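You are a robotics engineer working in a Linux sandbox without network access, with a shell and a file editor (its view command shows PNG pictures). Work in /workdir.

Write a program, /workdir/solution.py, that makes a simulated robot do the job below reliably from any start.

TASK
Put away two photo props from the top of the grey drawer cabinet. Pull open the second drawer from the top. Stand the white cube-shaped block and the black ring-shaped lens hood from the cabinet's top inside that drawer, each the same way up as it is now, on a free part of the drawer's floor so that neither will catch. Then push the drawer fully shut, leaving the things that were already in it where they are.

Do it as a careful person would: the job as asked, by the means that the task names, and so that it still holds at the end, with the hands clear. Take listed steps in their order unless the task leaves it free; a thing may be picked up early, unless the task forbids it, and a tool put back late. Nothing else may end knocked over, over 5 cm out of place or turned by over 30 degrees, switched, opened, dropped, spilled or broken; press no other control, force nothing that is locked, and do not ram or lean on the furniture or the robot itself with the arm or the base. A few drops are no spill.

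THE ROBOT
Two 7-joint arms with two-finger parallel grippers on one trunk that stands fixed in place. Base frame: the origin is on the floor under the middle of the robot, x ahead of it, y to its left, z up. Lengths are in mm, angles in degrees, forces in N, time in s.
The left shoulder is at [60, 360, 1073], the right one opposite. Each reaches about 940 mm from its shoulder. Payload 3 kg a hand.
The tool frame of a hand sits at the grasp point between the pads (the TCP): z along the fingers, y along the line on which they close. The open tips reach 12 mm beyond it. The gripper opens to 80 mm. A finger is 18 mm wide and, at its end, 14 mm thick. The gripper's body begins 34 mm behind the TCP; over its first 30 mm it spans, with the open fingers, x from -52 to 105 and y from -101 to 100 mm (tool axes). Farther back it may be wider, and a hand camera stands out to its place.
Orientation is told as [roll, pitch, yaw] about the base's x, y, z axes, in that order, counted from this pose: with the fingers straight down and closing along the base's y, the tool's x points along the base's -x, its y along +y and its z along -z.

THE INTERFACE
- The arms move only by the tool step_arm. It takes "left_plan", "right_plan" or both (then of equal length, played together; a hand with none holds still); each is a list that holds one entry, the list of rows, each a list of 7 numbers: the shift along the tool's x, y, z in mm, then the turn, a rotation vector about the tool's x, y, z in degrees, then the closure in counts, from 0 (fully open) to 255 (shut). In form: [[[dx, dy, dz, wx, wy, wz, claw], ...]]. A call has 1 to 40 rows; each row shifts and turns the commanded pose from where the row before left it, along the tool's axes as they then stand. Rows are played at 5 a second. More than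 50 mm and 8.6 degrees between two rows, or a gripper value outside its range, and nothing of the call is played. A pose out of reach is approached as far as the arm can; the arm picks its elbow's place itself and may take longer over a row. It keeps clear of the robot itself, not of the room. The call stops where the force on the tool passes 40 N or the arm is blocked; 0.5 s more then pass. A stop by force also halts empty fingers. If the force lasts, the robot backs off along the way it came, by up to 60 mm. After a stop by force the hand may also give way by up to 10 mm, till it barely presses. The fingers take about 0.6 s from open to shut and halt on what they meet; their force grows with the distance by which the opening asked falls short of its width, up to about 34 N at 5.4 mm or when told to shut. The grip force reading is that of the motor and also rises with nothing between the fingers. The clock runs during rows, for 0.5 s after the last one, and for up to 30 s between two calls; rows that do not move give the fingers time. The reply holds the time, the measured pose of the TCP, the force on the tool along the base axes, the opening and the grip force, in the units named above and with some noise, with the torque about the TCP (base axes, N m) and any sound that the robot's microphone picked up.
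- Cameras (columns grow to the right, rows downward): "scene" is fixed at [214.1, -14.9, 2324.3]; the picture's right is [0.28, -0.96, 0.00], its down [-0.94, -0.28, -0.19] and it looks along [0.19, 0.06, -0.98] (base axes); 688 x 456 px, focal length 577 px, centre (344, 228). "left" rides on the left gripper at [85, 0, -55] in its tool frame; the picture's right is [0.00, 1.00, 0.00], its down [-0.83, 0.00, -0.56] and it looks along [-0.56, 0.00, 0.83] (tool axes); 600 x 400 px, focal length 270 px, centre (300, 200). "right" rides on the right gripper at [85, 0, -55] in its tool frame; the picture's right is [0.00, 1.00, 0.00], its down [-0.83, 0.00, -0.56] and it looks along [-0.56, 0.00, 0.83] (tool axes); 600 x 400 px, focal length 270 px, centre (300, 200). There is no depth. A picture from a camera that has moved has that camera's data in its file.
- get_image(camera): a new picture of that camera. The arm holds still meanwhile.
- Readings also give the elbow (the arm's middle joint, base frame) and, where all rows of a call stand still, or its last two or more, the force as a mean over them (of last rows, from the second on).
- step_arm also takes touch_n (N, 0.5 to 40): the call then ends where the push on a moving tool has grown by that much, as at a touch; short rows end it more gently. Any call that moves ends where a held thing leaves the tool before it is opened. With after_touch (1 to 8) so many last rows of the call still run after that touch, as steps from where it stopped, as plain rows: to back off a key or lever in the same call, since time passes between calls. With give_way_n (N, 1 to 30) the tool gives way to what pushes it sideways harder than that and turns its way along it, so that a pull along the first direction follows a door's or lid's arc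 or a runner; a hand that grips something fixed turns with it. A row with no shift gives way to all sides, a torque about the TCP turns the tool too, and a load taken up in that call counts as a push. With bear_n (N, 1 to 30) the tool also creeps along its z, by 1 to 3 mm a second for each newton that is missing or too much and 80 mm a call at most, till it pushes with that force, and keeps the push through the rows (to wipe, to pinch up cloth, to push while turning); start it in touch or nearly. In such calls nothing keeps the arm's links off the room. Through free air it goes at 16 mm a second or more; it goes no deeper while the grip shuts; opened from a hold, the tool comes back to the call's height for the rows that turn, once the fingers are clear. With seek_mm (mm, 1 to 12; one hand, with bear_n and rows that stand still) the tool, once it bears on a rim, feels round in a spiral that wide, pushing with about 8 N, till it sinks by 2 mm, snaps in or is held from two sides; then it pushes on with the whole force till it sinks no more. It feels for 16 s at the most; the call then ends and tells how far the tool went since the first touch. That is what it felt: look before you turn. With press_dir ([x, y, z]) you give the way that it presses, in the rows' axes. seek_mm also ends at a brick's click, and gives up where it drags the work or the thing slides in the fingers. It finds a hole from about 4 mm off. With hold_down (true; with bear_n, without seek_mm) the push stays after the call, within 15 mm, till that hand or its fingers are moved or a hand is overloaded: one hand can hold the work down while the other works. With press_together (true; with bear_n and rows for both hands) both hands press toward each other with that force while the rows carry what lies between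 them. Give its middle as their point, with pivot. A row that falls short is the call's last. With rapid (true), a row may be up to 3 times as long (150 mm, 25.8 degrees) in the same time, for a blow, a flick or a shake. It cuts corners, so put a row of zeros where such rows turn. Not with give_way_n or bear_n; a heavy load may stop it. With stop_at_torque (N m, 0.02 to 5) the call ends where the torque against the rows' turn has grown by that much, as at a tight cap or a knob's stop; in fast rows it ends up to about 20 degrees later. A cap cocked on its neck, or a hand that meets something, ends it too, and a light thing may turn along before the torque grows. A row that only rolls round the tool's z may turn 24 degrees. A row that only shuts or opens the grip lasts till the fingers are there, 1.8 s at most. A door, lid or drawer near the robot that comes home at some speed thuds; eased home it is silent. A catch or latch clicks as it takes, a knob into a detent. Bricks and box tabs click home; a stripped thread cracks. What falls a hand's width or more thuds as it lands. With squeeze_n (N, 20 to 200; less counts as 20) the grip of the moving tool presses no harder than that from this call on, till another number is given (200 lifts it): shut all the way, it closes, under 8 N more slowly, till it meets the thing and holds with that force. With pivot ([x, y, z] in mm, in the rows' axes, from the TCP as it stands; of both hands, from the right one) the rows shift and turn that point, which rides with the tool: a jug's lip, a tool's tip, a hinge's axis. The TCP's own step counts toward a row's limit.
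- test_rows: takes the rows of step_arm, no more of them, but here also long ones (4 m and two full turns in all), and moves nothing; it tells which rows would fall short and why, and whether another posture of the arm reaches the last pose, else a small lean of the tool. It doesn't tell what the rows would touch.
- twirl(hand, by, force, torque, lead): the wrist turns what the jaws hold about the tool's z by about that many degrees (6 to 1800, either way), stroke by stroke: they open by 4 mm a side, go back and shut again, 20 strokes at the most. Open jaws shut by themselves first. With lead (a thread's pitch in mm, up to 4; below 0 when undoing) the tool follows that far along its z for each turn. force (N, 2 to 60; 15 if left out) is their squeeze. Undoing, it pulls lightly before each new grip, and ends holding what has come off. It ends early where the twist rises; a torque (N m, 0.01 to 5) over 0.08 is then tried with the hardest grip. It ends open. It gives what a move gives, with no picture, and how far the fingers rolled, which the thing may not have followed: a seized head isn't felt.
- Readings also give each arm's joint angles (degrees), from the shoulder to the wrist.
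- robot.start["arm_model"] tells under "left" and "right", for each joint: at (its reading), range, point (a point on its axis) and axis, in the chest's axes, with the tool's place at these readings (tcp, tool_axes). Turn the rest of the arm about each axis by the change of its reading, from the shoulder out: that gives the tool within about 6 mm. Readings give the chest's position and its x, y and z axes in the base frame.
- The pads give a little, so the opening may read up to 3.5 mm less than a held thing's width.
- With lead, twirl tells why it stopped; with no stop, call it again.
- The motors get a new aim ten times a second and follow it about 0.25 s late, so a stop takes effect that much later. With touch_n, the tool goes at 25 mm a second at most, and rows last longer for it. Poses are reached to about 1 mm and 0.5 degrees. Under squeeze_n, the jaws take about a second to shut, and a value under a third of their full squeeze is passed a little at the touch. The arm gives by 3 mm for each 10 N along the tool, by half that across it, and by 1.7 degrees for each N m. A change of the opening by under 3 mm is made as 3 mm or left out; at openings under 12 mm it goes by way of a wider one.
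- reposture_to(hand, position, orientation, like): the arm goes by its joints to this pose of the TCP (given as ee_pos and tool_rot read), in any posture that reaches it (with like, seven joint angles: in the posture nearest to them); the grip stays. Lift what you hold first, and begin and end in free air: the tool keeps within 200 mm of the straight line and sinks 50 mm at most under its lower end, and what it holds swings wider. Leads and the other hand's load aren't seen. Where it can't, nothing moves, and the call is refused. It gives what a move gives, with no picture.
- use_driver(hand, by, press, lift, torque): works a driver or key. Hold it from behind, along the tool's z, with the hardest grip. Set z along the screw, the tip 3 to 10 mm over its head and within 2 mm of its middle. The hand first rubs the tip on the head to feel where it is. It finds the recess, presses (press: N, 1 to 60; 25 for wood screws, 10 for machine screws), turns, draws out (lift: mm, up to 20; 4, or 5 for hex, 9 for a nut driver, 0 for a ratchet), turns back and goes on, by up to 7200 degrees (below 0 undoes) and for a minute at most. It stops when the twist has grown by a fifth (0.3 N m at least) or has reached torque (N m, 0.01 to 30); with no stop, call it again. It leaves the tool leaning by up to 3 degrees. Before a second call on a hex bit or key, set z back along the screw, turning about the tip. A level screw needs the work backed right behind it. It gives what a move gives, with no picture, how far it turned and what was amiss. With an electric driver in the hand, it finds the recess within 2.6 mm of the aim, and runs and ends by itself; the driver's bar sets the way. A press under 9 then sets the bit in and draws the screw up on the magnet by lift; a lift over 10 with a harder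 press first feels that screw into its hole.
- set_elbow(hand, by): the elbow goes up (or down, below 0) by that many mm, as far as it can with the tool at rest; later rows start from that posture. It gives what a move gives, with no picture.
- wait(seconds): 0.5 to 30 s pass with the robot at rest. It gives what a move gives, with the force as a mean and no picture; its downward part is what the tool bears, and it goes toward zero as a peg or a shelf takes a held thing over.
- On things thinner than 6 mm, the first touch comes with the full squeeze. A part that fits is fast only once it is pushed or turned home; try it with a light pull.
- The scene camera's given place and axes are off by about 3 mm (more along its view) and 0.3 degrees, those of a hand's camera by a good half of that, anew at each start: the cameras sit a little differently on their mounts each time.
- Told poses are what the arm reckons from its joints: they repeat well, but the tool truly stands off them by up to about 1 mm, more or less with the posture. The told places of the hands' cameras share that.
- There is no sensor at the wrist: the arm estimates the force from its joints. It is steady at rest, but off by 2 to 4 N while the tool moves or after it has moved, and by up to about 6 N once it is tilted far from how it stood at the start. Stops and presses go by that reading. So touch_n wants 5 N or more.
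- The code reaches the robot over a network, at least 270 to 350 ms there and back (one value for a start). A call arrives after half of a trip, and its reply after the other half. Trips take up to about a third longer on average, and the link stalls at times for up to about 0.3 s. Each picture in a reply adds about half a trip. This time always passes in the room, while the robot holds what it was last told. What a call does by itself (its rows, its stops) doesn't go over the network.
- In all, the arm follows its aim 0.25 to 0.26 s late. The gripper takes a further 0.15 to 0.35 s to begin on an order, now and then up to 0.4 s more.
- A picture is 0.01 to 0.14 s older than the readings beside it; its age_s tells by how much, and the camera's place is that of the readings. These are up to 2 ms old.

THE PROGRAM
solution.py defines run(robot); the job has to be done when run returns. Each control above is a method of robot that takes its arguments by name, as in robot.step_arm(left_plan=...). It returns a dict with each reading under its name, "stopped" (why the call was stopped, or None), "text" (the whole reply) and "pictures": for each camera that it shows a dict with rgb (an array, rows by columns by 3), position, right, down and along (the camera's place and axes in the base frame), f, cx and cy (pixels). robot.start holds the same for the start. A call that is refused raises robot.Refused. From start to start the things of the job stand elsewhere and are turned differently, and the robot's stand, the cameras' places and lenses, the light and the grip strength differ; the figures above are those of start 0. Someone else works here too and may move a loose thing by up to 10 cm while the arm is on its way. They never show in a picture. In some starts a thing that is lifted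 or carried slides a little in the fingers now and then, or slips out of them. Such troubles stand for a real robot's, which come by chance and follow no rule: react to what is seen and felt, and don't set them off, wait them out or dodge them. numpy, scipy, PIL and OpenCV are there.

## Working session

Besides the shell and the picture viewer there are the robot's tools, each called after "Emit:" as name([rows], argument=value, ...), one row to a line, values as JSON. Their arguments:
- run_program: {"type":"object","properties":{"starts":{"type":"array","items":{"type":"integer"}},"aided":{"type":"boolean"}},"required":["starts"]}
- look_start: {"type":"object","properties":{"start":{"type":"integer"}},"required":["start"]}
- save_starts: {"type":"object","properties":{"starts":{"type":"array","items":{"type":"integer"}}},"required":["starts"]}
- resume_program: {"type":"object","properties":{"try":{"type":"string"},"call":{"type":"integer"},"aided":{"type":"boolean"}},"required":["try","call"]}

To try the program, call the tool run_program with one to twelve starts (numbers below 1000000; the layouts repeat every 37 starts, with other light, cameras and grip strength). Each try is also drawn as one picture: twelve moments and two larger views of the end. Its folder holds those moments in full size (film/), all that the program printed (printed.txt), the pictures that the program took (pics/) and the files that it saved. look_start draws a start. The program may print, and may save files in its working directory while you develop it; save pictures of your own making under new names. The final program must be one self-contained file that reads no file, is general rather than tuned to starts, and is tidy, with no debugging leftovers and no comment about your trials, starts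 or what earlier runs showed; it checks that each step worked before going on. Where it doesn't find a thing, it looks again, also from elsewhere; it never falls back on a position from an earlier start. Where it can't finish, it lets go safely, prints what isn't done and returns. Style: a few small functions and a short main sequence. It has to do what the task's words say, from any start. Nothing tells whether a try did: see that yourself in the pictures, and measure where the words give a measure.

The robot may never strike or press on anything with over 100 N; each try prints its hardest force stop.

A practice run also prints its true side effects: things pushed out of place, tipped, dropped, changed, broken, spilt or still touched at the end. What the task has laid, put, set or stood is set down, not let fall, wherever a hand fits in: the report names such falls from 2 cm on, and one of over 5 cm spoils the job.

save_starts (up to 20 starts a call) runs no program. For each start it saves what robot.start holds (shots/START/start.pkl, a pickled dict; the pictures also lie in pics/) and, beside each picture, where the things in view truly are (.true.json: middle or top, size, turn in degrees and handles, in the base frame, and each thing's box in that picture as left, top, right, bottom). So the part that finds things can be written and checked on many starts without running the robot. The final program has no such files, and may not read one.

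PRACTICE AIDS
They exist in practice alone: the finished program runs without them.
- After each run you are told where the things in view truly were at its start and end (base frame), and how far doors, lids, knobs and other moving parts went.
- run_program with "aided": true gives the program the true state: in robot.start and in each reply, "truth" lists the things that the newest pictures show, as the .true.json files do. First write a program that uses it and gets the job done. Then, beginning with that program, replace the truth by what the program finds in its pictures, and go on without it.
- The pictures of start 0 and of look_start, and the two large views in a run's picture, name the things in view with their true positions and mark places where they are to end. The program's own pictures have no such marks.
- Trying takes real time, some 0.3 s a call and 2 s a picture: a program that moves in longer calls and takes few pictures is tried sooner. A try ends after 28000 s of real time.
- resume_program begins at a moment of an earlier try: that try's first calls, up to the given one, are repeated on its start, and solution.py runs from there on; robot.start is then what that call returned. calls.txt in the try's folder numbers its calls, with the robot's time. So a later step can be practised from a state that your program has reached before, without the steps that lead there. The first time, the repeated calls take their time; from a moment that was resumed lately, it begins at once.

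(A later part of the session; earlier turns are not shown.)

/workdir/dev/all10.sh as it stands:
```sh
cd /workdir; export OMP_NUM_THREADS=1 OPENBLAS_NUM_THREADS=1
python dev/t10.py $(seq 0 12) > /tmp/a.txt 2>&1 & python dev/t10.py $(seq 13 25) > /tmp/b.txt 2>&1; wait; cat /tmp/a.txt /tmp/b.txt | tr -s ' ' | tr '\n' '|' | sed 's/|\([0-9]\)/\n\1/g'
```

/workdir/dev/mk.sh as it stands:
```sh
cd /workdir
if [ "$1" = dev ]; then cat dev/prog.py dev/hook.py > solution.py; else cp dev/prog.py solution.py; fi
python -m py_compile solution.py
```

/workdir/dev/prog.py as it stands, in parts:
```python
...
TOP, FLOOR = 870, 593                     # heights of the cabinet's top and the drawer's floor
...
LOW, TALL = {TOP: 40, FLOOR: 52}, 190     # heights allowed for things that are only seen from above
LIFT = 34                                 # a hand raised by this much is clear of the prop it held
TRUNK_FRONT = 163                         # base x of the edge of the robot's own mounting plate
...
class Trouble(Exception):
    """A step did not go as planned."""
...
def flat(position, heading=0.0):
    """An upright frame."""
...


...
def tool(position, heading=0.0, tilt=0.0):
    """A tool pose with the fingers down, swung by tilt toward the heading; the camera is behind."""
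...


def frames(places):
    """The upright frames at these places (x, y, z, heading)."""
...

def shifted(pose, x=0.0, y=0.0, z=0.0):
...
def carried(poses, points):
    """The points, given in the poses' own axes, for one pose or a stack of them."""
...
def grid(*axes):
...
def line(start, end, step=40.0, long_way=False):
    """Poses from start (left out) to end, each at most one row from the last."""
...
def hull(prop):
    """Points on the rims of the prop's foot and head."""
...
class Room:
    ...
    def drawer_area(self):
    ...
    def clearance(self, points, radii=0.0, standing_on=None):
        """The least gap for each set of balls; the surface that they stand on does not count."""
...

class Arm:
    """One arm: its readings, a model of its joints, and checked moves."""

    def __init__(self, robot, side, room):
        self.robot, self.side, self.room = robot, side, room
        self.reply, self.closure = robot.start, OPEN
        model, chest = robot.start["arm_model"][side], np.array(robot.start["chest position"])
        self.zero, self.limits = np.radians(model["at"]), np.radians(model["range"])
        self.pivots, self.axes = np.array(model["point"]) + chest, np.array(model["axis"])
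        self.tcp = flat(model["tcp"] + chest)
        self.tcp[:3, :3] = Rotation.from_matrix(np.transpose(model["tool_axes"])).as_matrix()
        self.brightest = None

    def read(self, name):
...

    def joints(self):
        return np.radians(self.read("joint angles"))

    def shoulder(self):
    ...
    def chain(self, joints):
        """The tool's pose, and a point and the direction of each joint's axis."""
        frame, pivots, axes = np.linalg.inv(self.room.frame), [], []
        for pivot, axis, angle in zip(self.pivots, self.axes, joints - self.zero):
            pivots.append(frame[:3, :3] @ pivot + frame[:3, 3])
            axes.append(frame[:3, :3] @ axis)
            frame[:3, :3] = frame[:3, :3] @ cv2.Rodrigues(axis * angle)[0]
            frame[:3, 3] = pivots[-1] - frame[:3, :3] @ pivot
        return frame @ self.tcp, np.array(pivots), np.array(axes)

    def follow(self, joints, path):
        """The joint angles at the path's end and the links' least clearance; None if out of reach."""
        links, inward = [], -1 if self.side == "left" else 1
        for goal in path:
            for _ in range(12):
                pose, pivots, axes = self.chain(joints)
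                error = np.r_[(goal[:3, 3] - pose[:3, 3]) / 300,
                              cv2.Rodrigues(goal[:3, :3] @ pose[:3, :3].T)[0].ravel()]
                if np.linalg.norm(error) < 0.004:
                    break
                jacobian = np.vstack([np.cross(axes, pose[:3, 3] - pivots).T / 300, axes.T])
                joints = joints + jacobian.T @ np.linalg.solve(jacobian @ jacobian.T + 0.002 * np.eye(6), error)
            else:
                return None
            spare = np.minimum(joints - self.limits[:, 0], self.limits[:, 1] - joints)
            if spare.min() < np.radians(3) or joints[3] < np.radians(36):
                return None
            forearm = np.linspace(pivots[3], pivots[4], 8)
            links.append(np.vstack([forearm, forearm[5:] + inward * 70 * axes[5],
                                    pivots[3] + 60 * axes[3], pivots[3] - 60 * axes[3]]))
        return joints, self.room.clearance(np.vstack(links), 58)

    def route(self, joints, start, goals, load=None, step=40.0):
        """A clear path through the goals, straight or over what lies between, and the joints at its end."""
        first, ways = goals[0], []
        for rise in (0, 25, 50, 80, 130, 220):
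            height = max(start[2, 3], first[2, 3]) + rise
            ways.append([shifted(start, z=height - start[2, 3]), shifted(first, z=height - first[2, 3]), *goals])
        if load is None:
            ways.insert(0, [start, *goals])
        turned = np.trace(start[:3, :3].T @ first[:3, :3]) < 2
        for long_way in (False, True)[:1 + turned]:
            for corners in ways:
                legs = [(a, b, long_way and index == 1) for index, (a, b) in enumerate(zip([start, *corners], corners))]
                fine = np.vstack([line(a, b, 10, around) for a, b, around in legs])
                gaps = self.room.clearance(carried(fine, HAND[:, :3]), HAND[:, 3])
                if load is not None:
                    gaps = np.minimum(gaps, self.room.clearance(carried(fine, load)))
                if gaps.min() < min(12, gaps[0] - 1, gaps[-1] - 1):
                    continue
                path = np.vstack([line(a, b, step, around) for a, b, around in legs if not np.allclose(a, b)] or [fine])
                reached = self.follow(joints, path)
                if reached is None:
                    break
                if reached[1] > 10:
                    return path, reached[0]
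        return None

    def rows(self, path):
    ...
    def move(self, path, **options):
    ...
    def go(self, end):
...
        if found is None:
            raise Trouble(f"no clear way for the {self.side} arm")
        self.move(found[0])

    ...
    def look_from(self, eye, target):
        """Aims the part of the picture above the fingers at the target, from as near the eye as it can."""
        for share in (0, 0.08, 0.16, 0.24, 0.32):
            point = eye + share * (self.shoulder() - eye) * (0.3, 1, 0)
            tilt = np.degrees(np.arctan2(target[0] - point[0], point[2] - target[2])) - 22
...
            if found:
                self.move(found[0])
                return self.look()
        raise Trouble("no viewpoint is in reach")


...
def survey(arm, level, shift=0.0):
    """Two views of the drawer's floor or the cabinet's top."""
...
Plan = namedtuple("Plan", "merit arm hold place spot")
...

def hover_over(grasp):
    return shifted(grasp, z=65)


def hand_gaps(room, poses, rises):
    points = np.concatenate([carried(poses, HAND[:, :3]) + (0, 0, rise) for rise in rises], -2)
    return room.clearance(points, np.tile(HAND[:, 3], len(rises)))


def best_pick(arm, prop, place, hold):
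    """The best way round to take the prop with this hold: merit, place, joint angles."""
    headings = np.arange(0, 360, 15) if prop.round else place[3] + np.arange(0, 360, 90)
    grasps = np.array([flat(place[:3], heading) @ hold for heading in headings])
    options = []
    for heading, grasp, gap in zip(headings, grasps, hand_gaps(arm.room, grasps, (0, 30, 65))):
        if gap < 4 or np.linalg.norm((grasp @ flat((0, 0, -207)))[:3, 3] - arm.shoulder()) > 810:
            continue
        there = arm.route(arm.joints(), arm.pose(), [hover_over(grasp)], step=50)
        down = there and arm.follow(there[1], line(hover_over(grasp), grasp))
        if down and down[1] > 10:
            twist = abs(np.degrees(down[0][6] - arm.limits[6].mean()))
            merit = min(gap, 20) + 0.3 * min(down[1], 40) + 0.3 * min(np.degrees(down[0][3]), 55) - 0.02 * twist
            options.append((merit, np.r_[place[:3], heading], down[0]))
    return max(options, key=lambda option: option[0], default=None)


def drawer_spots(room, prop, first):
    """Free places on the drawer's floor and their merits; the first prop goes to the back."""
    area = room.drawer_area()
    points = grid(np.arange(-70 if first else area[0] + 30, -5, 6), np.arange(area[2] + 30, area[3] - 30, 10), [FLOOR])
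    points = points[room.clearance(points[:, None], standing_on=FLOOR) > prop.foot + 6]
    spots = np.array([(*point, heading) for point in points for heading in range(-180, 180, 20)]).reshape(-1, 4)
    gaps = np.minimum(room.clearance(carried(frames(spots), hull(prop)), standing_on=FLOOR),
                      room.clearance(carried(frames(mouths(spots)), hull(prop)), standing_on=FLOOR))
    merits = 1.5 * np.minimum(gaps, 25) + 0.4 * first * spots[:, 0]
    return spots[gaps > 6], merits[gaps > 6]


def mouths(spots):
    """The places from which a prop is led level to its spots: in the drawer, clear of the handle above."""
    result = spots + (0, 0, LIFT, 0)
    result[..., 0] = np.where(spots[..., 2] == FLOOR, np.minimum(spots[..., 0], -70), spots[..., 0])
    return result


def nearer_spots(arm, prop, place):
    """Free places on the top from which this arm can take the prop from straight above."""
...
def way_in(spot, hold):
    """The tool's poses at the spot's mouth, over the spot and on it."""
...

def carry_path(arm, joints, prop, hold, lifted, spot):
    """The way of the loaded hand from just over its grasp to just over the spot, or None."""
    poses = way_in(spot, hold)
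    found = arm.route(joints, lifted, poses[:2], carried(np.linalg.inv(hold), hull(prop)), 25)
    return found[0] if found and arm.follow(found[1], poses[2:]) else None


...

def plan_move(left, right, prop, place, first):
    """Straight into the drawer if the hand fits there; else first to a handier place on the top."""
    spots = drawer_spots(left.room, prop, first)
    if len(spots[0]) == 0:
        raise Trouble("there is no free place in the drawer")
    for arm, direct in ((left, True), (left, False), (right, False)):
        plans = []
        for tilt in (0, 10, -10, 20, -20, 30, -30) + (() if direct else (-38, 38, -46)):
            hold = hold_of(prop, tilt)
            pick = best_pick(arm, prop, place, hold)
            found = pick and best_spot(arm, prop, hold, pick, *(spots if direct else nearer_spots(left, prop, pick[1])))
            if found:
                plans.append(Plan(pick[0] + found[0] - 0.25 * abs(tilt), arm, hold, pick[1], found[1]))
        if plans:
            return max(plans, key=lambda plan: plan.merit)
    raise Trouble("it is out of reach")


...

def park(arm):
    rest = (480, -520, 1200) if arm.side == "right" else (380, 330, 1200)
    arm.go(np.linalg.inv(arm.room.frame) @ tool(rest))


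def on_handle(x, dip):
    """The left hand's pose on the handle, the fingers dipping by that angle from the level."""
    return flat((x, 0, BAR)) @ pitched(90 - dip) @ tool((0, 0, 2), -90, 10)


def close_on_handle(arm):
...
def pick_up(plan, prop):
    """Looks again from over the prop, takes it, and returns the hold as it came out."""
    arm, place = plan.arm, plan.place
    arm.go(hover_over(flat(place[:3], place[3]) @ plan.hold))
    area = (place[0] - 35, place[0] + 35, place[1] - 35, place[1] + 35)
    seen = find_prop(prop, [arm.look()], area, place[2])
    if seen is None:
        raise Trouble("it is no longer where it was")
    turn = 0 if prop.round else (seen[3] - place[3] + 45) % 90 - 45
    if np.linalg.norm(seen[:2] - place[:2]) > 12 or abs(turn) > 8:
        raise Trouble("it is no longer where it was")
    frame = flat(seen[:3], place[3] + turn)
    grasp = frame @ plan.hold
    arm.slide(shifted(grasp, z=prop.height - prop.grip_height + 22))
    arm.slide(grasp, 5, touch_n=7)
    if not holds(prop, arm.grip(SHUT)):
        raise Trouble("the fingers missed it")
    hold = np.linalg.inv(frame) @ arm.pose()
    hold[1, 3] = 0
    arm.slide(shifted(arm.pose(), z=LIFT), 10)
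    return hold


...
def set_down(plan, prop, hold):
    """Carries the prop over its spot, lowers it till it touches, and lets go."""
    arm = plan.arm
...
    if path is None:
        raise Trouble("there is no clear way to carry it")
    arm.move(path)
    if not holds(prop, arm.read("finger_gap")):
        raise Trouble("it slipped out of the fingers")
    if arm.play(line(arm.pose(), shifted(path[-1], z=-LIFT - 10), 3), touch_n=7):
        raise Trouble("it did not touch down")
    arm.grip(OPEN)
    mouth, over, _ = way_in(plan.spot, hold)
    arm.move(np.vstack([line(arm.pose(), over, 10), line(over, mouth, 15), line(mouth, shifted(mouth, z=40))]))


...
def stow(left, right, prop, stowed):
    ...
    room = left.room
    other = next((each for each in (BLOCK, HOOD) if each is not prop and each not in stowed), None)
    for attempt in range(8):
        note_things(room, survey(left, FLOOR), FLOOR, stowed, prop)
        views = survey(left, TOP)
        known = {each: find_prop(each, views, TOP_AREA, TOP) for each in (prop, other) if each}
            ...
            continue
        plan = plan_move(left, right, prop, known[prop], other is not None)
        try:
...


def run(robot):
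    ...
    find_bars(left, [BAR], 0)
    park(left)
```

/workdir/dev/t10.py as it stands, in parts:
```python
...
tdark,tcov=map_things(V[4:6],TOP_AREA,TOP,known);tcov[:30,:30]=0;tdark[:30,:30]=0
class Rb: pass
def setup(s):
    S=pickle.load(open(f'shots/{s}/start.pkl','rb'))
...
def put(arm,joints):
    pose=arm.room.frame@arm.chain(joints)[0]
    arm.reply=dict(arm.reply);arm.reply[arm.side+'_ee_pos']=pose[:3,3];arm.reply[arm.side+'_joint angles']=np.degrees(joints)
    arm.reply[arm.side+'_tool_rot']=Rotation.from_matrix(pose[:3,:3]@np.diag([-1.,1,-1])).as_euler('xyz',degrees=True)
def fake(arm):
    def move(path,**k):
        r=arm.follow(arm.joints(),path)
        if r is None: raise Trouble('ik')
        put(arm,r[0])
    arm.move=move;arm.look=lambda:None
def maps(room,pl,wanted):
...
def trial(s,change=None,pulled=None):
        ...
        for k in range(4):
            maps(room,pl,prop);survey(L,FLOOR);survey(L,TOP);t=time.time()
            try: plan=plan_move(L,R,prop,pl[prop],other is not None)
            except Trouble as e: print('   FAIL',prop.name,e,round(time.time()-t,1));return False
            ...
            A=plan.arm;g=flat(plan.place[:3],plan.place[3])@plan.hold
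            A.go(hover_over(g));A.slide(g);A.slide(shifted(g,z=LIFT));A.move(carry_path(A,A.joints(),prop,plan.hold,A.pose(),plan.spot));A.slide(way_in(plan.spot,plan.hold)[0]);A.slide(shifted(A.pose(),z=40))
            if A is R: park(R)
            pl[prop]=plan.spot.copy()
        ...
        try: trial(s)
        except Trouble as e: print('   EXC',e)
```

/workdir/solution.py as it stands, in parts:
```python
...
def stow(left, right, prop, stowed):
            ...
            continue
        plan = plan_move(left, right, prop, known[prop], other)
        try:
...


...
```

```bash
cd /workdir; python - <<'E'
s=open('dev/prog.py').read()
def sub(a,b,new):
    global s
    i=s.index(a);j=s.index(b,i);s=s[:i]+new+s[j:]
sub('    def follow(','    def route(','''    def follow(self, joints, path):
        """The joint angles at the path's end, and the ease on the way: what is left, in degrees or mm,
        before a joint's limit, a stretched elbow or wrist, or the furniture. Under 0 it can't be done."""
        links, ease, inward = [], 30.0, -1 if self.side == "left" else 1
        for goal in path:
            for _ in range(12):
                pose, pivots, axes = self.chain(joints)
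                error = np.r_[(goal[:3, 3] - pose[:3, 3]) / 300,
                              cv2.Rodrigues(goal[:3, :3] @ pose[:3, :3].T)[0].ravel()]
                if np.linalg.norm(error) < 0.004:
                    break
                jacobian = np.vstack([np.cross(axes, pose[:3, 3] - pivots).T / 300, axes.T])
                joints = joints + np.degrees(jacobian.T @ np.linalg.solve(jacobian @ jacobian.T + np.eye(6) / 500, error))
            else:
                return joints, -1.0
            ease = min(ease, *(joints - self.limits[:, 0] - 2), *(self.limits[:, 1] - joints - 2),
                       joints[3] - 33, joints[5] - 2)
            if ease < 0:
                return joints, ease
            forearm = np.linspace(pivots[3], pivots[4], 8)
            links.append(np.vstack([forearm, forearm[5:] + inward * 70 * axes[5],
                                    pivots[3] + 60 * axes[3], pivots[3] - 60 * axes[3]]))
        return joints, min(ease, self.room.clearance(np.vstack(links), 58) - 8)

''')
s=s.replace('''                reached = self.follow(joints, path)
                if reached is None:
                    break
                if reached[1] > 10:
                    return path, reached[0]
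        return None
''','''                found.append(Route(path, *self.follow(joints, path)))
                break
            if found and found[-1].ease > 12:
                break
        return max(found, key=lambda route: route.ease, default=NO_ROUTE)
''').replace("first, ways = goals[0], []","first, ways, found = goals[0], [], []")
s=s.replace('''        """A clear path through the goals, straight or over what lies between, and the joints at its end."""''','''        """A clear way through the goals, straight or over what lies between, turning either way round."""''')
s=s.replace('''class Arm:''','''Route = namedtuple("Route", "path joints ease")
NO_ROUTE = Route(None, None, -1.0)


class Arm:''')
s=s.replace('''np.radians(model["at"]), np.radians(model["range"])''','''np.array(model["at"]), np.array(model["range"])''')
s=s.replace('''    def joints(self):
        return np.radians(self.read("joint angles"))
''','''    def joints(self):
        return self.read("joint angles")
''').replace("zip(self.pivots, self.axes, joints - self.zero)","zip(self.pivots, self.axes, np.radians(joints - self.zero))")
s=s.replace('''        found = self.route(self.joints(), self.pose(), [end])
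        if found is None:
            raise Trouble(f"no clear way for the {self.side} arm")
        self.move(found[0])''','''        route = self.route(self.joints(), self.pose(), [end])
        if route.ease < 0:
            raise Trouble(f"there is no clear way for the {self.side} arm")
        self.move(route.path)''')
s=s.replace('''            found = self.route(self.joints(), self.pose(), [tool(point, 0, tilt) @ flat((-85, 0, 55))])
            if found:
                self.move(found[0])''','''            route = self.route(self.joints(), self.pose(), [tool(point, 0, tilt) @ flat((-85, 0, 55))])
            if route.ease >= 0:
                self.move(route.path)''')
sub('def best_pick','def drawer_spots','''def picks(arm, prop, place, hold):
    """The two best ways round to take the prop with this hold: merit, place, joint angles."""
    headings = np.arange(0, 360, 15) if prop.round else place[3] + np.arange(0, 360, 90)
    places = grid(*place[:3, None], headings)
    grasps, options = frames(places) @ hold, []
    for turned, grasp, gap in zip(places, grasps, hand_gaps(arm.room, grasps, (0, 30, HOVER))):
        if gap > 4 and np.linalg.norm(carried(grasp, np.array([[0, 0, -207]])) - arm.shoulder()) < 815:
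            route = arm.route(arm.joints(), arm.pose(), [shifted(grasp, z=HOVER), grasp], step=50)
            if route.ease >= 0:
                twist = abs(route.joints[6] - arm.limits[6].mean())
                options.append((min(gap, 20) + min(route.ease, 25) - 0.02 * twist, turned, route.joints))
    return sorted(options, key=lambda option: -option[0])[:1 if prop.round else 2]


''')
sub('def hover_over','def hand_gaps','')
s=s.replace("hover_over(flat(place[:3], place[3]) @ plan.hold)","shifted(flat(place[:3], place[3]) @ plan.hold, z=HOVER)")
s=s.replace('''LIFT = 34 ''','''HOVER = 65                                # from this far over a grasp the hand has a last look
LIFT = 34 ''')
sub('def carry_path','def plan_move','''def carry_route(arm, joints, prop, hold, lifted, spot):
    """The way of the loaded hand from just over its grasp to just over the spot."""
    poses = way_in(spot, hold)
    route = arm.route(joints, lifted, poses[:2], carried(np.linalg.inv(hold), hull(prop)), 25)
    return route if route.ease < 0 else route._replace(ease=min(route.ease, arm.follow(route.joints, poses[2:])[1]))


def fitting(room, hold, spots, merits):
    """The spots where there is room for the hand with this hold, and their merits."""
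    gaps = np.full(len(spots), 14.0)
    for places, rise in [(spots, 0), (spots, LIFT)] + [(mouths(spots), rise) for rise in range(0, 275, 25)]:
        free = gaps > 4
        if free.any():
            gaps[free] = np.minimum(gaps[free], hand_gaps(room, frames(places[free]) @ hold, [rise]))
    return spots[gaps > 4], (merits + 2.5 * gaps)[gaps > 4]


def best_spot(arm, joints, prop, hold, lifted, spots, merits):
    """The best of the spots that the arm can carry the prop to: merit, spot."""
    best = (-np.inf, None)
    for _ in range(16):
        if len(spots) == 0 or merits.max() + 25 <= best[0]:
            break
        spot = spots[merits.argmax()]
        ease = carry_route(arm, joints, prop, hold, lifted, spot).ease
        if ease >= 0 and merits.max() + min(ease, 25) > best[0]:
            best = (merits.max() + min(ease, 25), spot)
        others = (spots[:, 3] != spot[3]) | (np.linalg.norm(spots[:, :2] - spot[:2], axis=1) > 60)
        spots, merits = spots[others], merits[others]
    return best


''')
sub('''            pick = best_pick''','''        if plans:''','''            for merit, turned, joints in picks(arm, prop, place, hold):
                choice = fitting(arm.room, hold, *(spots if direct else nearer_spots(left, prop, turned)))
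                lifted = shifted(flat(turned[:3], turned[3]) @ hold, z=LIFT)
                more, spot = best_spot(arm, joints, prop, hold, lifted, *choice)
                if spot is not None:
                    plans.append(Plan(merit + more - 0.4 * abs(tilt), arm, hold, turned, spot))
''')
s=s.replace('''    path = carry_path(arm, arm.joints(), prop, hold, arm.pose(), plan.spot)
    if path is None:
''','''    path, _, ease = carry_route(arm, arm.joints(), prop, hold, arm.pose(), plan.spot)
    if ease < 0:
''')
open('dev/prog.py','w').write(s)
t=open('dev/t10.py').read()
t=t.replace("=np.degrees(joints)","=joints").replace("if r is None: raise Trouble('ik')","if r[1]<0: raise Trouble('ik')\n        EASE.append(r[1])").replace("class Rb","EASE=[]\nclass Rb")
t=t.replace("hover_over(g)","shifted(g,z=HOVER)").replace("carry_path(A,A.joints(),prop,plan.hold,A.pose(),plan.spot)","carry_route(A,A.joints(),prop,plan.hold,A.pose(),plan.spot).path")
t=t.replace("            if A is R","            print('ease %.0f'%min(EASE),'J3 %.0f'%A.joints()[2]);EASE.clear()\n            if A is R")
t=t.replace("except Trouble as e: print('   EXC',e)","except Exception as e: print('   EXC',repr(e))")
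open('dev/t10.py','w').write(t)
E
sh dev/all10.sh
```

```text
0 [641.0, 76.0] 370| white l m 103 tilt 10 [ 43.8 198. 196. ] [-58. 52. 593. 0.] gaps 40 32 16 cpu 2.6|ease 15 J3 -1| lens l m 105 tilt -20 [361.3 17.7 180. ] [-151. 52. 593. -180.] gaps 17 20 8 cpu 1.6|ease 21 J3 34
1 [641.0, 146.0] 370| white l m 94 tilt 10 [ 58. -176.8 286. ] [-58. 52. 593. 0.] gaps 18 32 16 cpu 1.6|ease 7 J3 6| lens l m 66 tilt -30 [432.7 7.1 150. ] [-145. 32. 593. 160.] gaps 17 13 9 cpu 0.5|ease 9 J3 44
2 [641.0, 146.0] 370| white l m 99 tilt -30 [119.5 -12. 233. ] [ -70. 62. 593. -140.] gaps 36 34 17 cpu 2.6|ease 28 J3 26| lens l m 113 tilt -10 [283.5 -9.2 195. ] [-163. 42. 593. -180.] gaps 17 13 13 cpu 2.0|ease 25 J3 32
3 [747.0, 111.0] 370| white l m 100 tilt 30 [ 42.4 -127.3 255. ] [-34. 52. 593. 0.] gaps 35 34 19 cpu 0.9|ease 12 J3 -26| lens l m 126 tilt -20 [196.6 -15.6 135. ] [-145. 72. 593. -40.] gaps 17 25 14 cpu 1.3|ease 21 J3 9
4 [677.0, 111.0] 370| white l m 105 tilt 10 [ 49.5 130.1 298. ] [-58. 52. 593. 0.] gaps 40 32 16 cpu 2.6|ease 17 J3 2| lens l m 127 tilt -10 [ 47.4 -75.7 225. ] [-157. 52. 593. -180.] gaps 17 21 13 cpu 2.5|ease 24 J3 41
5 [677.0, 40.0] 370| white l m 104 tilt 10 [ 43.1 38.9 149. ] [-58. 52. 593. 0.] gaps 40 32 16 cpu 2.5|ease 16 J3 3| lens l m 97 tilt -20 [347.9 50.9 180. ] [-151. 52. 593. -180.] gaps 17 20 8 cpu 1.7|ease 17 J3 36
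6 [641.0, 146.0] 370| white l m 100 tilt 10 [ 52.3 121.6 263. ] [-58. 52. 593. 0.] gaps 40 32 16 cpu 2.6|ease 11 J3 2| lens l m 66 tilt -30 [420. -17. 135.] [-145. 32. 593. 160.] gaps 17 13 9 cpu 0.5|ease 4 J3 41
7 [677.0, 182.0] 370| white l m 96 tilt -30 [280. -31.1 188. ] [ -70. 62. 593. -140.] gaps 39 34 17 cpu 1.7|ease 23 J3 22| lens l m 112 tilt -10 [340.8 137.2 180. ] [-163. 42. 593. -180.] gaps 17 13 13 cpu 1.5|ease 25 J3 24
8 [677.0, 111.0] 370| white l m 106 tilt 10 [ 48.8 72.8 242. ] [-58. 52. 593. 0.] gaps 40 32 16 cpu 2.6|ease 16 J3 3| lens l m 75 tilt -30 [411.5 52.3 165. ] [-145. 32. 593. 160.] gaps 17 13 9 cpu 0.5|ease 14 J3 37
9 [641.0, 146.0] 370| white l m 99 tilt 10 [166.9 -24. 283. ] [-58. 52. 593. 0.] gaps 40 32 16 cpu 2.6|ease 11 J3 -0| lens l m 125 tilt -10 [357.1 46. 165. ] [-157. 52. 593. -180.] gaps 17 21 13 cpu 2.2|ease 20 J3 34
10 [677.0, 111.0] 370| white l m 103 tilt 10 [ 43.8 -132.9 281. ] [-58. 52. 593. 0.] gaps 36 32 16 cpu 1.8|ease 14 J3 5| lens l m 93 tilt -30 [360.6 137.2 225. ] [-145. 32. 593. 160.] gaps 17 13 9 cpu 1.5|ease 21 J3 41
11 [641.0, 76.0] 370| white l m 102 tilt 10 [ 50.9 113.1 168. ] [-58. 52. 593. 0.] gaps 40 32 16 cpu 2.5|ease 15 J3 -1| lens l m 126 tilt -10 [292.7 -8.5 165. ] [-157. 52. 593. -180.] gaps 17 21 13 cpu 2.2|ease 21 J3 33
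12 [677.0, 111.0] 370| white l m 105 tilt 10 [ 58.7 -10.6 230. ] [-58. 52. 593. 0.] gaps 40 32 16 cpu 2.4|ease 17 J3 1| lens l m 47 tilt -46 [451.1 46.7 165. ] [255. 55. 870. 195.] gaps 5 124 18 cpu 0.4|ease 6 J3 30| lens l m 123 tilt 0 [255. 55. 255.] [-151. 72. 593. -40.] gaps 17 20 11 cpu 2.5|ease 9 J3 41
13 [641.0, 146.0] 370| white l m 31 tilt -38 [ 134.4 -264.5 106. ] [255. 30. 870. 136.] gaps 20 38 25 cpu 0.5|ease 12 J3 45| white l m 99 tilt -30 [255. 30. 226.] [ -70. 62. 593. -140.] gaps 29 34 17 cpu 3.1|ease 18 J3 42| lens l m 112 tilt -10 [142.8 -12.7 225. ] [-163. 42. 593. -180.] gaps 17 13 13 cpu 2.5|ease 26 J3 55
14 [641.0, 76.0] 370| white l m 91 tilt -30 [ 62.2 -230.5 98. ] [ -70. 62. 593. -140.] gaps 25 34 17 cpu 0.7|ease 19 J3 25| lens l m 69 tilt -30 [403.8 -3.5 165. ] [-151. 32. 593. 160.] gaps 17 9 4 cpu 0.7|ease 16 J3 32
15 [641.0, 76.0] 370| white l m 100 tilt 10 [ 46. 195.9 249. ] [-58. 52. 593. 0.] gaps 40 32 16 cpu 2.5|ease 9 J3 4| lens l m 90 tilt -30 [368.4 130.8 240. ] [-145. 32. 593. 160.] gaps 17 13 9 cpu 1.5|ease 17 J3 41
16 [712.0, 76.0] 370| white l m 110 tilt 10 [ 60.8 152.7 274. ] [-58. 52. 593. 0.] gaps 40 32 16 cpu 2.5|ease 14 J3 4| lens l m 118 tilt -10 [207.9 -7.1 150. ] [-157. 52. 593. -180.] gaps 17 21 13 cpu 1.6|ease 14 J3 37
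17 [677.0, 182.0] 370| white l m 101 tilt 10 [ 75.7 -4.9 280. ] [-58. 52. 593. 0.] gaps 40 32 16 cpu 2.6|ease 14 J3 4| lens l m 126 tilt -10 [338. 147.1 240. ] [-157. 52. 593. -180.] gaps 17 21 13 cpu 2.0|ease 22 J3 40
18 [677.0, 111.0] 370| white l m 97 tilt -30 [ 59.4 -189.5 112. ] [ -70. 62. 593. -140.] gaps 22 34 17 cpu 1.0|ease 30 J3 16| lens l m 111 tilt -10 [204.4 -41.7 120. ] [-163. 42. 593. -180.] gaps 17 13 13 cpu 1.5|ease 26 J3 19
19 [712.0, 147.0] 370| white l m 107 tilt 10 [ 87. -9.2 286. ] [-58. 52. 593. 0.] gaps 40 32 16 cpu 2.8|ease 19 J3 4| lens l m 89 tilt -30 [286.4 -27.6 135. ] [-145. 32. 593. 160.] gaps 17 13 9 cpu 0.6|ease 19 J3 36
20 [606.0, 111.0] 350| white l m 99 tilt -30 [ 65.1 -21.2 195. ] [ -70. 62. 593. -140.] gaps 40 26 17 cpu 2.3|ease 26 J3 27| lens l m 122 tilt 0 [292. 3.5 255. ] [255. 30. 870. 255.] gaps 17 101 17 cpu 5.8|ease 26 J3 35| lens l m 123 tilt 0 [255. 30. 255.] [205. 30. 870. 255.] gaps 17 87 17 cpu 6.4|ease 26 J3 41| lens l m 124 tilt 0 [205. 30. 240.] [155. 30. 870. 240.] gaps 17 86 17 cpu 6.1|ease 26 J3 49| lens l m 126 tilt 0 [155. 30. 240.] [105. 30. 870. 240.] gaps 17 103 17 cpu 6.1|ease 26 J3 54| FAIL loops
21 [606.0, 111.0] 350| white l m 98 tilt -30 [ 68.6 -164.8 182. ] [ -70. 62. 593. -140.] gaps 40 26 17 cpu 2.1|ease 26 J3 29| lens l m 92 tilt 30 [436.3 -26.2 330. ] [330. 30. 870. 360.] gaps 17 100 17 cpu 1.8|ease 21 J3 14| lens l m 112 tilt 10 [330. 30. 15.] [280. 30. 870. 15.] gaps 17 112 17 cpu 6.5|ease 23 J3 43| lens l m 113 tilt 10 [280. 30. 15.] [230. 30. 870. 15.] gaps 17 94 17 cpu 6.6|ease 18 J3 127| lens l m 112 tilt 10 [230. 30. 45.] [180. 30. 870. 45.] gaps 17 85 17 cpu 6.8|ease 10 J3 136| FAIL loops
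22 [677.0, 182.0] 370| white l m 99 tilt 10 [ 40.3 -58.7 273. ] [-58. 52. 593. 0.] gaps 40 32 16 cpu 2.5|ease 11 J3 -1| lens l m 86 tilt -30 [359.9 -6.4 135. ] [-145. 32. 593. 160.] gaps 17 13 9 cpu 0.5|ease 17 J3 35
23 [641.0, 76.0] 370| white l m 103 tilt 10 [ 43.8 77.8 211. ] [-58. 52. 593. 0.] gaps 40 32 16 cpu 2.4|ease 15 J3 -1| lens l m 127 tilt -10 [205.1 -11.3 240. ] [-157. 52. 593. -180.] gaps 17 21 13 cpu 2.4|ease 22 J3 35
24 [677.0, 111.0] 370| white l m 106 tilt 10 [ 63.6 144.2 273. ] [-58. 52. 593. 0.] gaps 40 32 16 cpu 2.4|ease 17 J3 2| lens l m 127 tilt -10 [206.5 -8.5 195. ] [-157. 52. 593. -180.] gaps 17 21 13 cpu 2.3|ease 24 J3 38
25 [606.0, 182.0] 350| white l m 47 tilt 30 [ 182.4 -253.1 334. ] [-64. 62. 593. 40.] gaps 5 29 15 cpu 0.6|ease 6 J3 64| EXC Trouble('no viewpoint is in reach')|
```

```bash
cd /workdir; python - <<'E'
s=open('dev/prog.py').read()
def sub(a,b,new):
    global s
    i=s.index(a);j=s.index(b,i);s=s[:i]+new+s[j:]
sub('def drawer_spots','def mouths','''def drawer_spots(room, prop, later):
    """Free places on the drawer's floor and their merits; a later prop is left room in front."""
    area = room.drawer_area()
    points = grid(np.arange(area[0] + 30, -5, 6), np.arange(area[2] + 30, area[3] - 30, 10), [FLOOR])
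    free = room.clearance(points[:, None], standing_on=FLOOR)
    points, free = points[free > prop.foot + 6], free[free > prop.foot + 6]
    spots = np.array([(*point, heading) for point in points for heading in range(-180, 180, 20)]).reshape(-1, 4)
    gaps = np.minimum(*[room.clearance(carried(frames(places), hull(prop)), standing_on=FLOOR)
                        for places in (spots, mouths(spots))])
    if later:
        apart = carried(np.linalg.inv(frames(spots)), points)
        apart = np.linalg.norm(np.maximum(np.abs(apart) - prop.foot, 0), axis=-1)
        left_over = np.where(points[:, 0] < spots[:, :1] - 60, np.minimum(apart, free) - later.foot, 0)
        gaps = np.minimum(gaps, left_over.max(1, initial=0) - 5)
    return spots[gaps > 6], 2 * np.minimum(gaps[gaps > 6], 25)


''')
s=s.replace("def plan_move(left, right, prop, place, first)","def plan_move(left, right, prop, place, later)").replace("drawer_spots(left.room, prop, first)","drawer_spots(left.room, prop, later)")
s=s.replace("known[prop], other is not None)","known[prop], other)")
sub('def park(arm)','def on_handle','''def park(arm):
    """Takes the hand out of the way and gives the arm back its easy posture."""
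    position, heading = ((380, 260, 1220), 45) if arm.side == "left" else ((480, -520, 1200), 0)
    route = arm.route(arm.joints(), arm.pose(), [np.linalg.inv(arm.room.frame) @ tool(position, heading)])
    arm.move(route.path if route.ease >= 0 else line(arm.pose(), shifted(arm.pose(), z=max(1120 - arm.pose()[2, 3], 1))))
    arm.reply = arm.robot.reposture_to(hand=arm.side, position=list(position), orientation=[0, 0, heading],
                                       like=arm.zero.tolist())


''')
s=s.replace('''    for attempt in range(8):
        note_things''','''    for attempt in range(8):
        park(left)
        note_things''')
s=s.replace('''    survey(left, FLOOR)
    shut_drawer''','''    park(left)
    survey(left, FLOOR)
    shut_drawer''')
open('dev/prog.py','w').write(s)
t=open('dev/t10.py').read()
t=t.replace("pl[prop],other is not None)","pl[prop],other)")
t=t.replace("    arm.move=move;","""    def rep(hand,position,orientation,like):
        g=np.linalg.inv(arm.room.frame)@tool(position,orientation[2])
        put(arm,arm.follow(arm.zero,line(arm.chain(arm.zero)[0],g))[0]);return arm.reply
    arm.robot=Rb();arm.robot.reposture_to=rep
    arm.move=move;""")
t=t.replace("survey(L,FLOOR);","park(L);survey(L,FLOOR);")
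open('dev/t10.py','w').write(t)
E
sh dev/all10.sh | sed 's/cpu [0-9.]*|//g'
```

```text
0 [641.0, 76.0] 370| white l m 117 tilt -30 [ 43.8 198. 196. ] [ -73. 82. 593. -140.] gaps 40 24 15 ease 30 J3 29| lens l m 104 tilt -20 [361.3 17.7 180. ] [-157. 32. 593. 160.] gaps 17 15 8 ease 21 J3 35
1 [641.0, 146.0] 370| white l m 115 tilt -30 [ 58. -176.8 106. ] [ -73. 82. 593. -140.] gaps 20 24 15 ease 28 J3 32| lens l m 64 tilt -30 [432.7 7.1 135. ] [-151. 32. 593. 160.] gaps 17 15 4 ease 10 J3 36
2 [641.0, 146.0] 370| white l m 117 tilt -30 [119.5 -12. 233. ] [ -73. 82. 593. -140.] gaps 36 24 15 ease 27 J3 38| lens l m 128 tilt -10 [283.5 -9.2 180. ] [-163. 52. 593. -180.] gaps 17 16 14 ease 29 J3 34
3 [747.0, 111.0] 370| white l m 115 tilt 30 [ 42.4 -127.3 255. ] [-37. 42. 593. -20.] gaps 35 27 18 ease 2 J3 -8| lens l m 130 tilt -20 [196.6 -15.6 135. ] [-145. 52. 593. -180.] gaps 17 31 11 ease 7 J3 30
4 [677.0, 111.0] 370| white l m 121 tilt 20 [ 49.5 130.1 208. ] [-49. 42. 593. -20.] gaps 40 36 16 ease 10 J3 -6| lens l m 145 tilt -10 [ 47.4 -75.7 225. ] [-151. 52. 593. -180.] gaps 17 26 13 ease 14 J3 36
5 [677.0, 40.0] 370| white l m 121 tilt 20 [ 43.1 38.9 239. ] [-49. 42. 593. -20.] gaps 40 36 16 ease 6 J3 10| lens l m 110 tilt -30 [347.9 50.9 195. ] [-145. 62. 593. 120.] gaps 17 24 7 ease 10 J3 41
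6 [641.0, 146.0] 370| white l m 117 tilt -30 [ 52.3 121.6 263. ] [ -73. 82. 593. -140.] gaps 40 24 15 ease 29 J3 38| lens l m 68 tilt -30 [420. -17. 135.] [-151. 32. 593. 160.] gaps 17 15 4 ease 4 J3 39
7 [677.0, 182.0] 370| white l m 113 tilt -30 [280. -31.1 188. ] [ -73. 82. 593. -140.] gaps 39 24 15 ease 22 J3 33| lens l m 123 tilt -10 [340.8 137.2 240. ] [-163. 52. 593. -180.] gaps 17 16 14 ease 19 J3 32
8 [677.0, 111.0] 370| white l m 120 tilt 20 [ 48.8 72.8 242. ] [-49. 42. 593. -20.] gaps 40 36 16 ease 6 J3 1| lens l m 89 tilt -30 [411.5 52.3 165. ] [-145. 62. 593. 120.] gaps 17 24 7 ease 7 J3 43
9 [641.0, 146.0] 370| white l m 114 tilt -30 [166.9 -24. 193. ] [ -73. 82. 593. -140.] gaps 17 24 15 ease 29 J3 33| lens l m 127 tilt -10 [357.1 46. 165. ] [-163. 52. 593. -180.] gaps 17 16 14 ease 25 J3 29
10 [677.0, 111.0] 370| white l m 115 tilt -30 [ 43.8 -132.9 101. ] [ -73. 82. 593. -140.] gaps 37 24 15 ease 26 J3 31| lens l m 100 tilt -10 [360.6 137.2 255. ] [-163. 52. 593. -180.] gaps 17 16 14 ease 5 J3 36
11 [641.0, 76.0] 370| white l m 117 tilt -30 [ 50.9 113.1 168. ] [ -73. 82. 593. -140.] gaps 40 24 15 ease 30 J3 33| lens l m 128 tilt -10 [292.7 -8.5 165. ] [-163. 52. 593. -180.] gaps 17 16 14 ease 25 J3 38
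12 [677.0, 111.0] 370| white l m 118 tilt 20 [ 58.7 -10.6 230. ] [-49. 42. 593. -20.] gaps 40 36 16 ease 4 J3 5| lens l m 46 tilt -46 [451.1 46.7 165. ] [255. 55. 870. 195.] gaps 5 124 18 ease 6 J3 34| lens l m 145 tilt -10 [255. 55. 225.] [-151. 52. 593. -180.] gaps 17 26 13 ease 30 J3 40
13 [641.0, 146.0] 370| white l m 30 tilt -38 [ 134.4 -264.5 106. ] [255. 30. 870. 136.] gaps 20 38 25 ease 11 J3 56| white l m 117 tilt -30 [255. 30. 226.] [ -73. 82. 593. -140.] gaps 29 24 15 ease 23 J3 39| lens l m 129 tilt -10 [142.8 -12.7 240. ] [-163. 52. 593. -180.] gaps 17 16 14 ease 29 J3 38
14 [641.0, 76.0] 370| white l m 108 tilt -30 [ 62.2 -230.5 98. ] [ -73. 82. 593. -140.] gaps 25 24 15 ease 19 J3 36| lens l m 76 tilt -30 [403.8 -3.5 165. ] [-151. 32. 593. 160.] gaps 17 15 4 ease 15 J3 38
15 [641.0, 76.0] 370| white l m 117 tilt -30 [ 46. 195.9 249. ] [ -73. 82. 593. -140.] gaps 40 24 15 ease 30 J3 36| lens l m 91 tilt -30 [368.4 130.8 240. ] [-151. 32. 593. 160.] gaps 17 15 4 ease 21 J3 39
16 [712.0, 76.0] 370| white l m 129 tilt 20 [ 60.8 152.7 184. ] [-49. 42. 593. -20.] gaps 40 36 16 ease 14 J3 -1| lens l m 135 tilt -10 [207.9 -7.1 150. ] [-151. 52. 593. -180.] gaps 17 26 13 ease 14 J3 38
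17 [677.0, 182.0] 370| white l m 117 tilt -30 [ 75.7 -4.9 190. ] [ -73. 82. 593. -140.] gaps 40 24 15 ease 30 J3 42| lens l m 127 tilt -10 [338. 147.1 240. ] [-163. 52. 593. -180.] gaps 17 16 14 ease 24 J3 42
18 [677.0, 111.0] 370| white l m 115 tilt -30 [ 59.4 -189.5 112. ] [ -73. 82. 593. -140.] gaps 22 24 15 ease 30 J3 27| lens l m 127 tilt -10 [204.4 -41.7 120. ] [-163. 52. 593. -180.] gaps 17 16 14 ease 28 J3 28
19 [712.0, 147.0] 370| white l m 125 tilt 20 [ 87. -9.2 196. ] [-49. 42. 593. -20.] gaps 40 36 16 ease 12 J3 4| lens l m 106 tilt -30 [286.4 -27.6 135. ] [-145. 62. 593. 120.] gaps 17 24 7 ease 17 J3 41
20 [606.0, 111.0] 350| white l m 107 tilt -30 [ 65.1 -21.2 195. ] [ -65. 82. 593. -140.] gaps 40 16 12 ease 26 J3 39| lens l m 120 tilt -10 [292. 3.5 240. ] [-143. 42. 593. -180.] gaps 17 12 13 ease 26 J3 37
21 [606.0, 111.0] 350| white l m 107 tilt -30 [ 68.6 -164.8 182. ] [ -65. 82. 593. -140.] gaps 40 16 12 ease 26 J3 39| lens l m 91 tilt 30 [436.3 -26.2 330. ] [330. 30. 870. 360.] gaps 17 100 17 ease 20 J3 17| lens l m 120 tilt -10 [330. 30. 240.] [-143. 42. 593. -180.] gaps 17 12 13 ease 26 J3 35
22 [677.0, 182.0] 370| white l m 119 tilt 0 [ 40.3 -58.7 273. ] [-73. 52. 593. 0.] gaps 40 30 15 ease 18 J3 16| lens l m 96 tilt -46 [359.9 -6.4 165. ] [255. 55. 870. 165.] gaps 18 124 18 ease 22 J3 29| lens l m 131 tilt -10 [255. 55. 240.] [-163. 52. 593. -180.] gaps 17 17 14 ease 27 J3 31
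23 [641.0, 76.0] 370| white l m 117 tilt 20 [ 43.8 77.8 211. ] [-49. 42. 593. -20.] gaps 40 36 16 ease 5 J3 -4| lens l m 145 tilt -10 [205.1 -11.3 240. ] [-151. 52. 593. -180.] gaps 17 26 13 ease 11 J3 37
24 [677.0, 111.0] 370| white l m 122 tilt 20 [ 63.6 144.2 183. ] [-49. 42. 593. -20.] gaps 40 36 16 ease 10 J3 -4| lens l m 144 tilt -10 [206.5 -8.5 195. ] [-151. 52. 593. -180.] gaps 17 26 13 ease 15 J3 37
25 [606.0, 182.0] 350| white l m 53 tilt 30 [ 182.4 -253.1 334. ] [-65. 82. 593. 40.] gaps 5 16 12 ease 7 J3 67| lens l m 87 tilt -20 [426.4 19.1 150. ] [-143. 32. 593. 160.] gaps 17 10 5 ease 1 J3 32|
```

```bash
cd /workdir; sh dev/mk.sh dev
```

```text
(no output)
```

Emit:
run_program(starts=[0,4], aided=true)

```text
start 0: the program ran to its end; ended at 560 s after 237 calls; force stops 0; side effects: none; picture: runs/010_start0/film.png
truly, at the start (base frame, mm): second gear cabinet drawer middle [805.0, 240.0, 609.0], slid to 0.0 (shut 0.0, open 445.0); square display block middle [532.0, 247.0, 905.0], turned -119.0 degrees; fifty-five millimetre lens hood middle [884.0, 344.0, 891.0], turned 177.0 degrees; grey card middle [697.0, 301.0, 871.0], turned -51.0 degrees; pen middle [811.0, 529.0, 945.0], turned 46.0 degrees; pencil middle [840.0, 517.0, 959.0], turned 105.0 degrees; pen middle [804.0, 554.0, 945.0], turned -16.0 degrees; pencil middle [823.0, 579.0, 959.0], turned -74.0 degrees; pen middle [859.0, 540.0, 945.0], turned 163.0 degrees; boxed flash middle [449.0, 704.0, 1177.0], turned -42.0 degrees; marker pen middle [845.0, 558.0, 941.0], turned -28.0 degrees
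truly, at the end (base frame, mm): second gear cabinet drawer middle [545.0, -21.0, 609.0], slid to 368.3 (shut 0.0, open 445.0); square display block middle [539.0, 86.0, 628.0], turned -97.0 degrees; second gear cabinet drawer inside top [590.0, 25.0, 593.0], turned -45.0 degrees; fifty-five millimetre lens hood middle [884.0, 344.0, 891.0], turned 177.0 degrees; pencil middle [840.0, 517.0, 959.0], turned 105.0 degrees; grey card middle [697.0, 301.0, 871.0], turned -51.0 degrees; pen middle [811.0, 529.0, 945.0], turned 46.0 degrees; pen middle [859.0, 540.0, 945.0], turned 163.0 degrees; short spare divider middle [1016.0, 244.0, 887.0], turned 19.0 degrees; pen middle [804.0, 554.0, 945.0], turned -16.0 degrees; short spare divider middle [871.0, 98.0, 887.0], turned 52.0 degrees; marker pen middle [845.0, 558.0, 941.0], turned -28.0 degrees; pen pot middle [832.0, 548.0, 919.0], turned -135.0 degrees; pencil middle [823.0, 579.0, 959.0], turned -74.0 degrees; top gear cabinet drawer middle [805.0, 240.0, 744.0], slid to 0.0 (shut 0.0, open 445.0)
truly, parts that move: second gear cabinet drawer slides from 0 (shut) to 445 (open) mm: 0 at the start, 0 to 368.3 on the way, 368.3 at the end; top gear cabinet drawer slides from 0 (shut) to 445 (open) mm: 0 at the start, 0 to 0 on the way, 0 at the end; third gear cabinet drawer slides from 0 (shut) to 445 (open) mm: 0 at the start, 0 to 0 on the way, 0 at the end; bottom gear cabinet drawer slides from 0 (shut) to 445 (open) mm: 0 at the start, 0 to 0 on the way, 0 at the end
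white block: there is no clear way to carry it
white block: there is no clear way to carry it
white block: it is no longer where it was
white block: it is no longer where it was
white block: it is no longer where it was
white block: it is no longer where it was
lens hood: stopped in row 21 (left hand): the arm was blocked; the commanded pose is now the measured one
lens hood: stopped in row 21 (left hand): the arm was blocked; the commanded pose is now the measured one
lens hood: stopped in row 20 (left hand): the arm was blocked (forearm on something outside); the commanded pose is now the measured one
lens hood: stopped in row 20 (left hand): the arm was blocked; the commanded pose is now the measured one
lens hood: stopped in row 21 (left hand): the arm was blocked (forearm on something outside); the commanded pose is now the measured one
lens hood: stopped in row 20 (left hand): the arm was blocked (forearm on something outside); the commanded pose is now the measured one
lens hood: stopped in row 21 (left hand): the arm was blocked; the commanded pose is now the measured one
lens hood: stopped in row 21 (left hand): the arm was blocked (forearm on something outside); the commanded pose is now the measured one
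EXC Trouble('gave up')

start 4: the program ran to its end; ended at 208 s after 84 calls; force stops 0; side effects: none; picture: runs/010_start4/film.png
truly, at the start (base frame, mm): second gear cabinet drawer middle [841.0, 275.0, 609.0], slid to 0.0 (shut 0.0, open 445.0); square display block middle [620.0, 238.0, 905.0], turned 73.0 degrees; fifty-five millimetre lens hood middle [764.0, 91.0, 891.0], turned -82.0 degrees; grey card middle [732.0, 336.0, 871.0], turned -51.0 degrees
truly, at the end (base frame, mm): second gear cabinet drawer middle [841.0, 275.0, 609.0], slid to -0.0 (shut 0.0, open 445.0)
truly, parts that move: second gear cabinet drawer slides from 0 (shut) to 445 (open) mm: 0 at the start, 0 to 398 on the way, -0 at the end; top gear cabinet drawer slides from 0 (shut) to 445 (open) mm: 0 at the start, 0 to 0 on the way, 0 at the end; third gear cabinet drawer slides from 0 (shut) to 445 (open) mm: 0 at the start, 0 to 0 on the way, 0 at the end; bottom gear cabinet drawer slides from 0 (shut) to 445 (open) mm: 0 at the start, 0 to 0 on the way, 0 at the end
```

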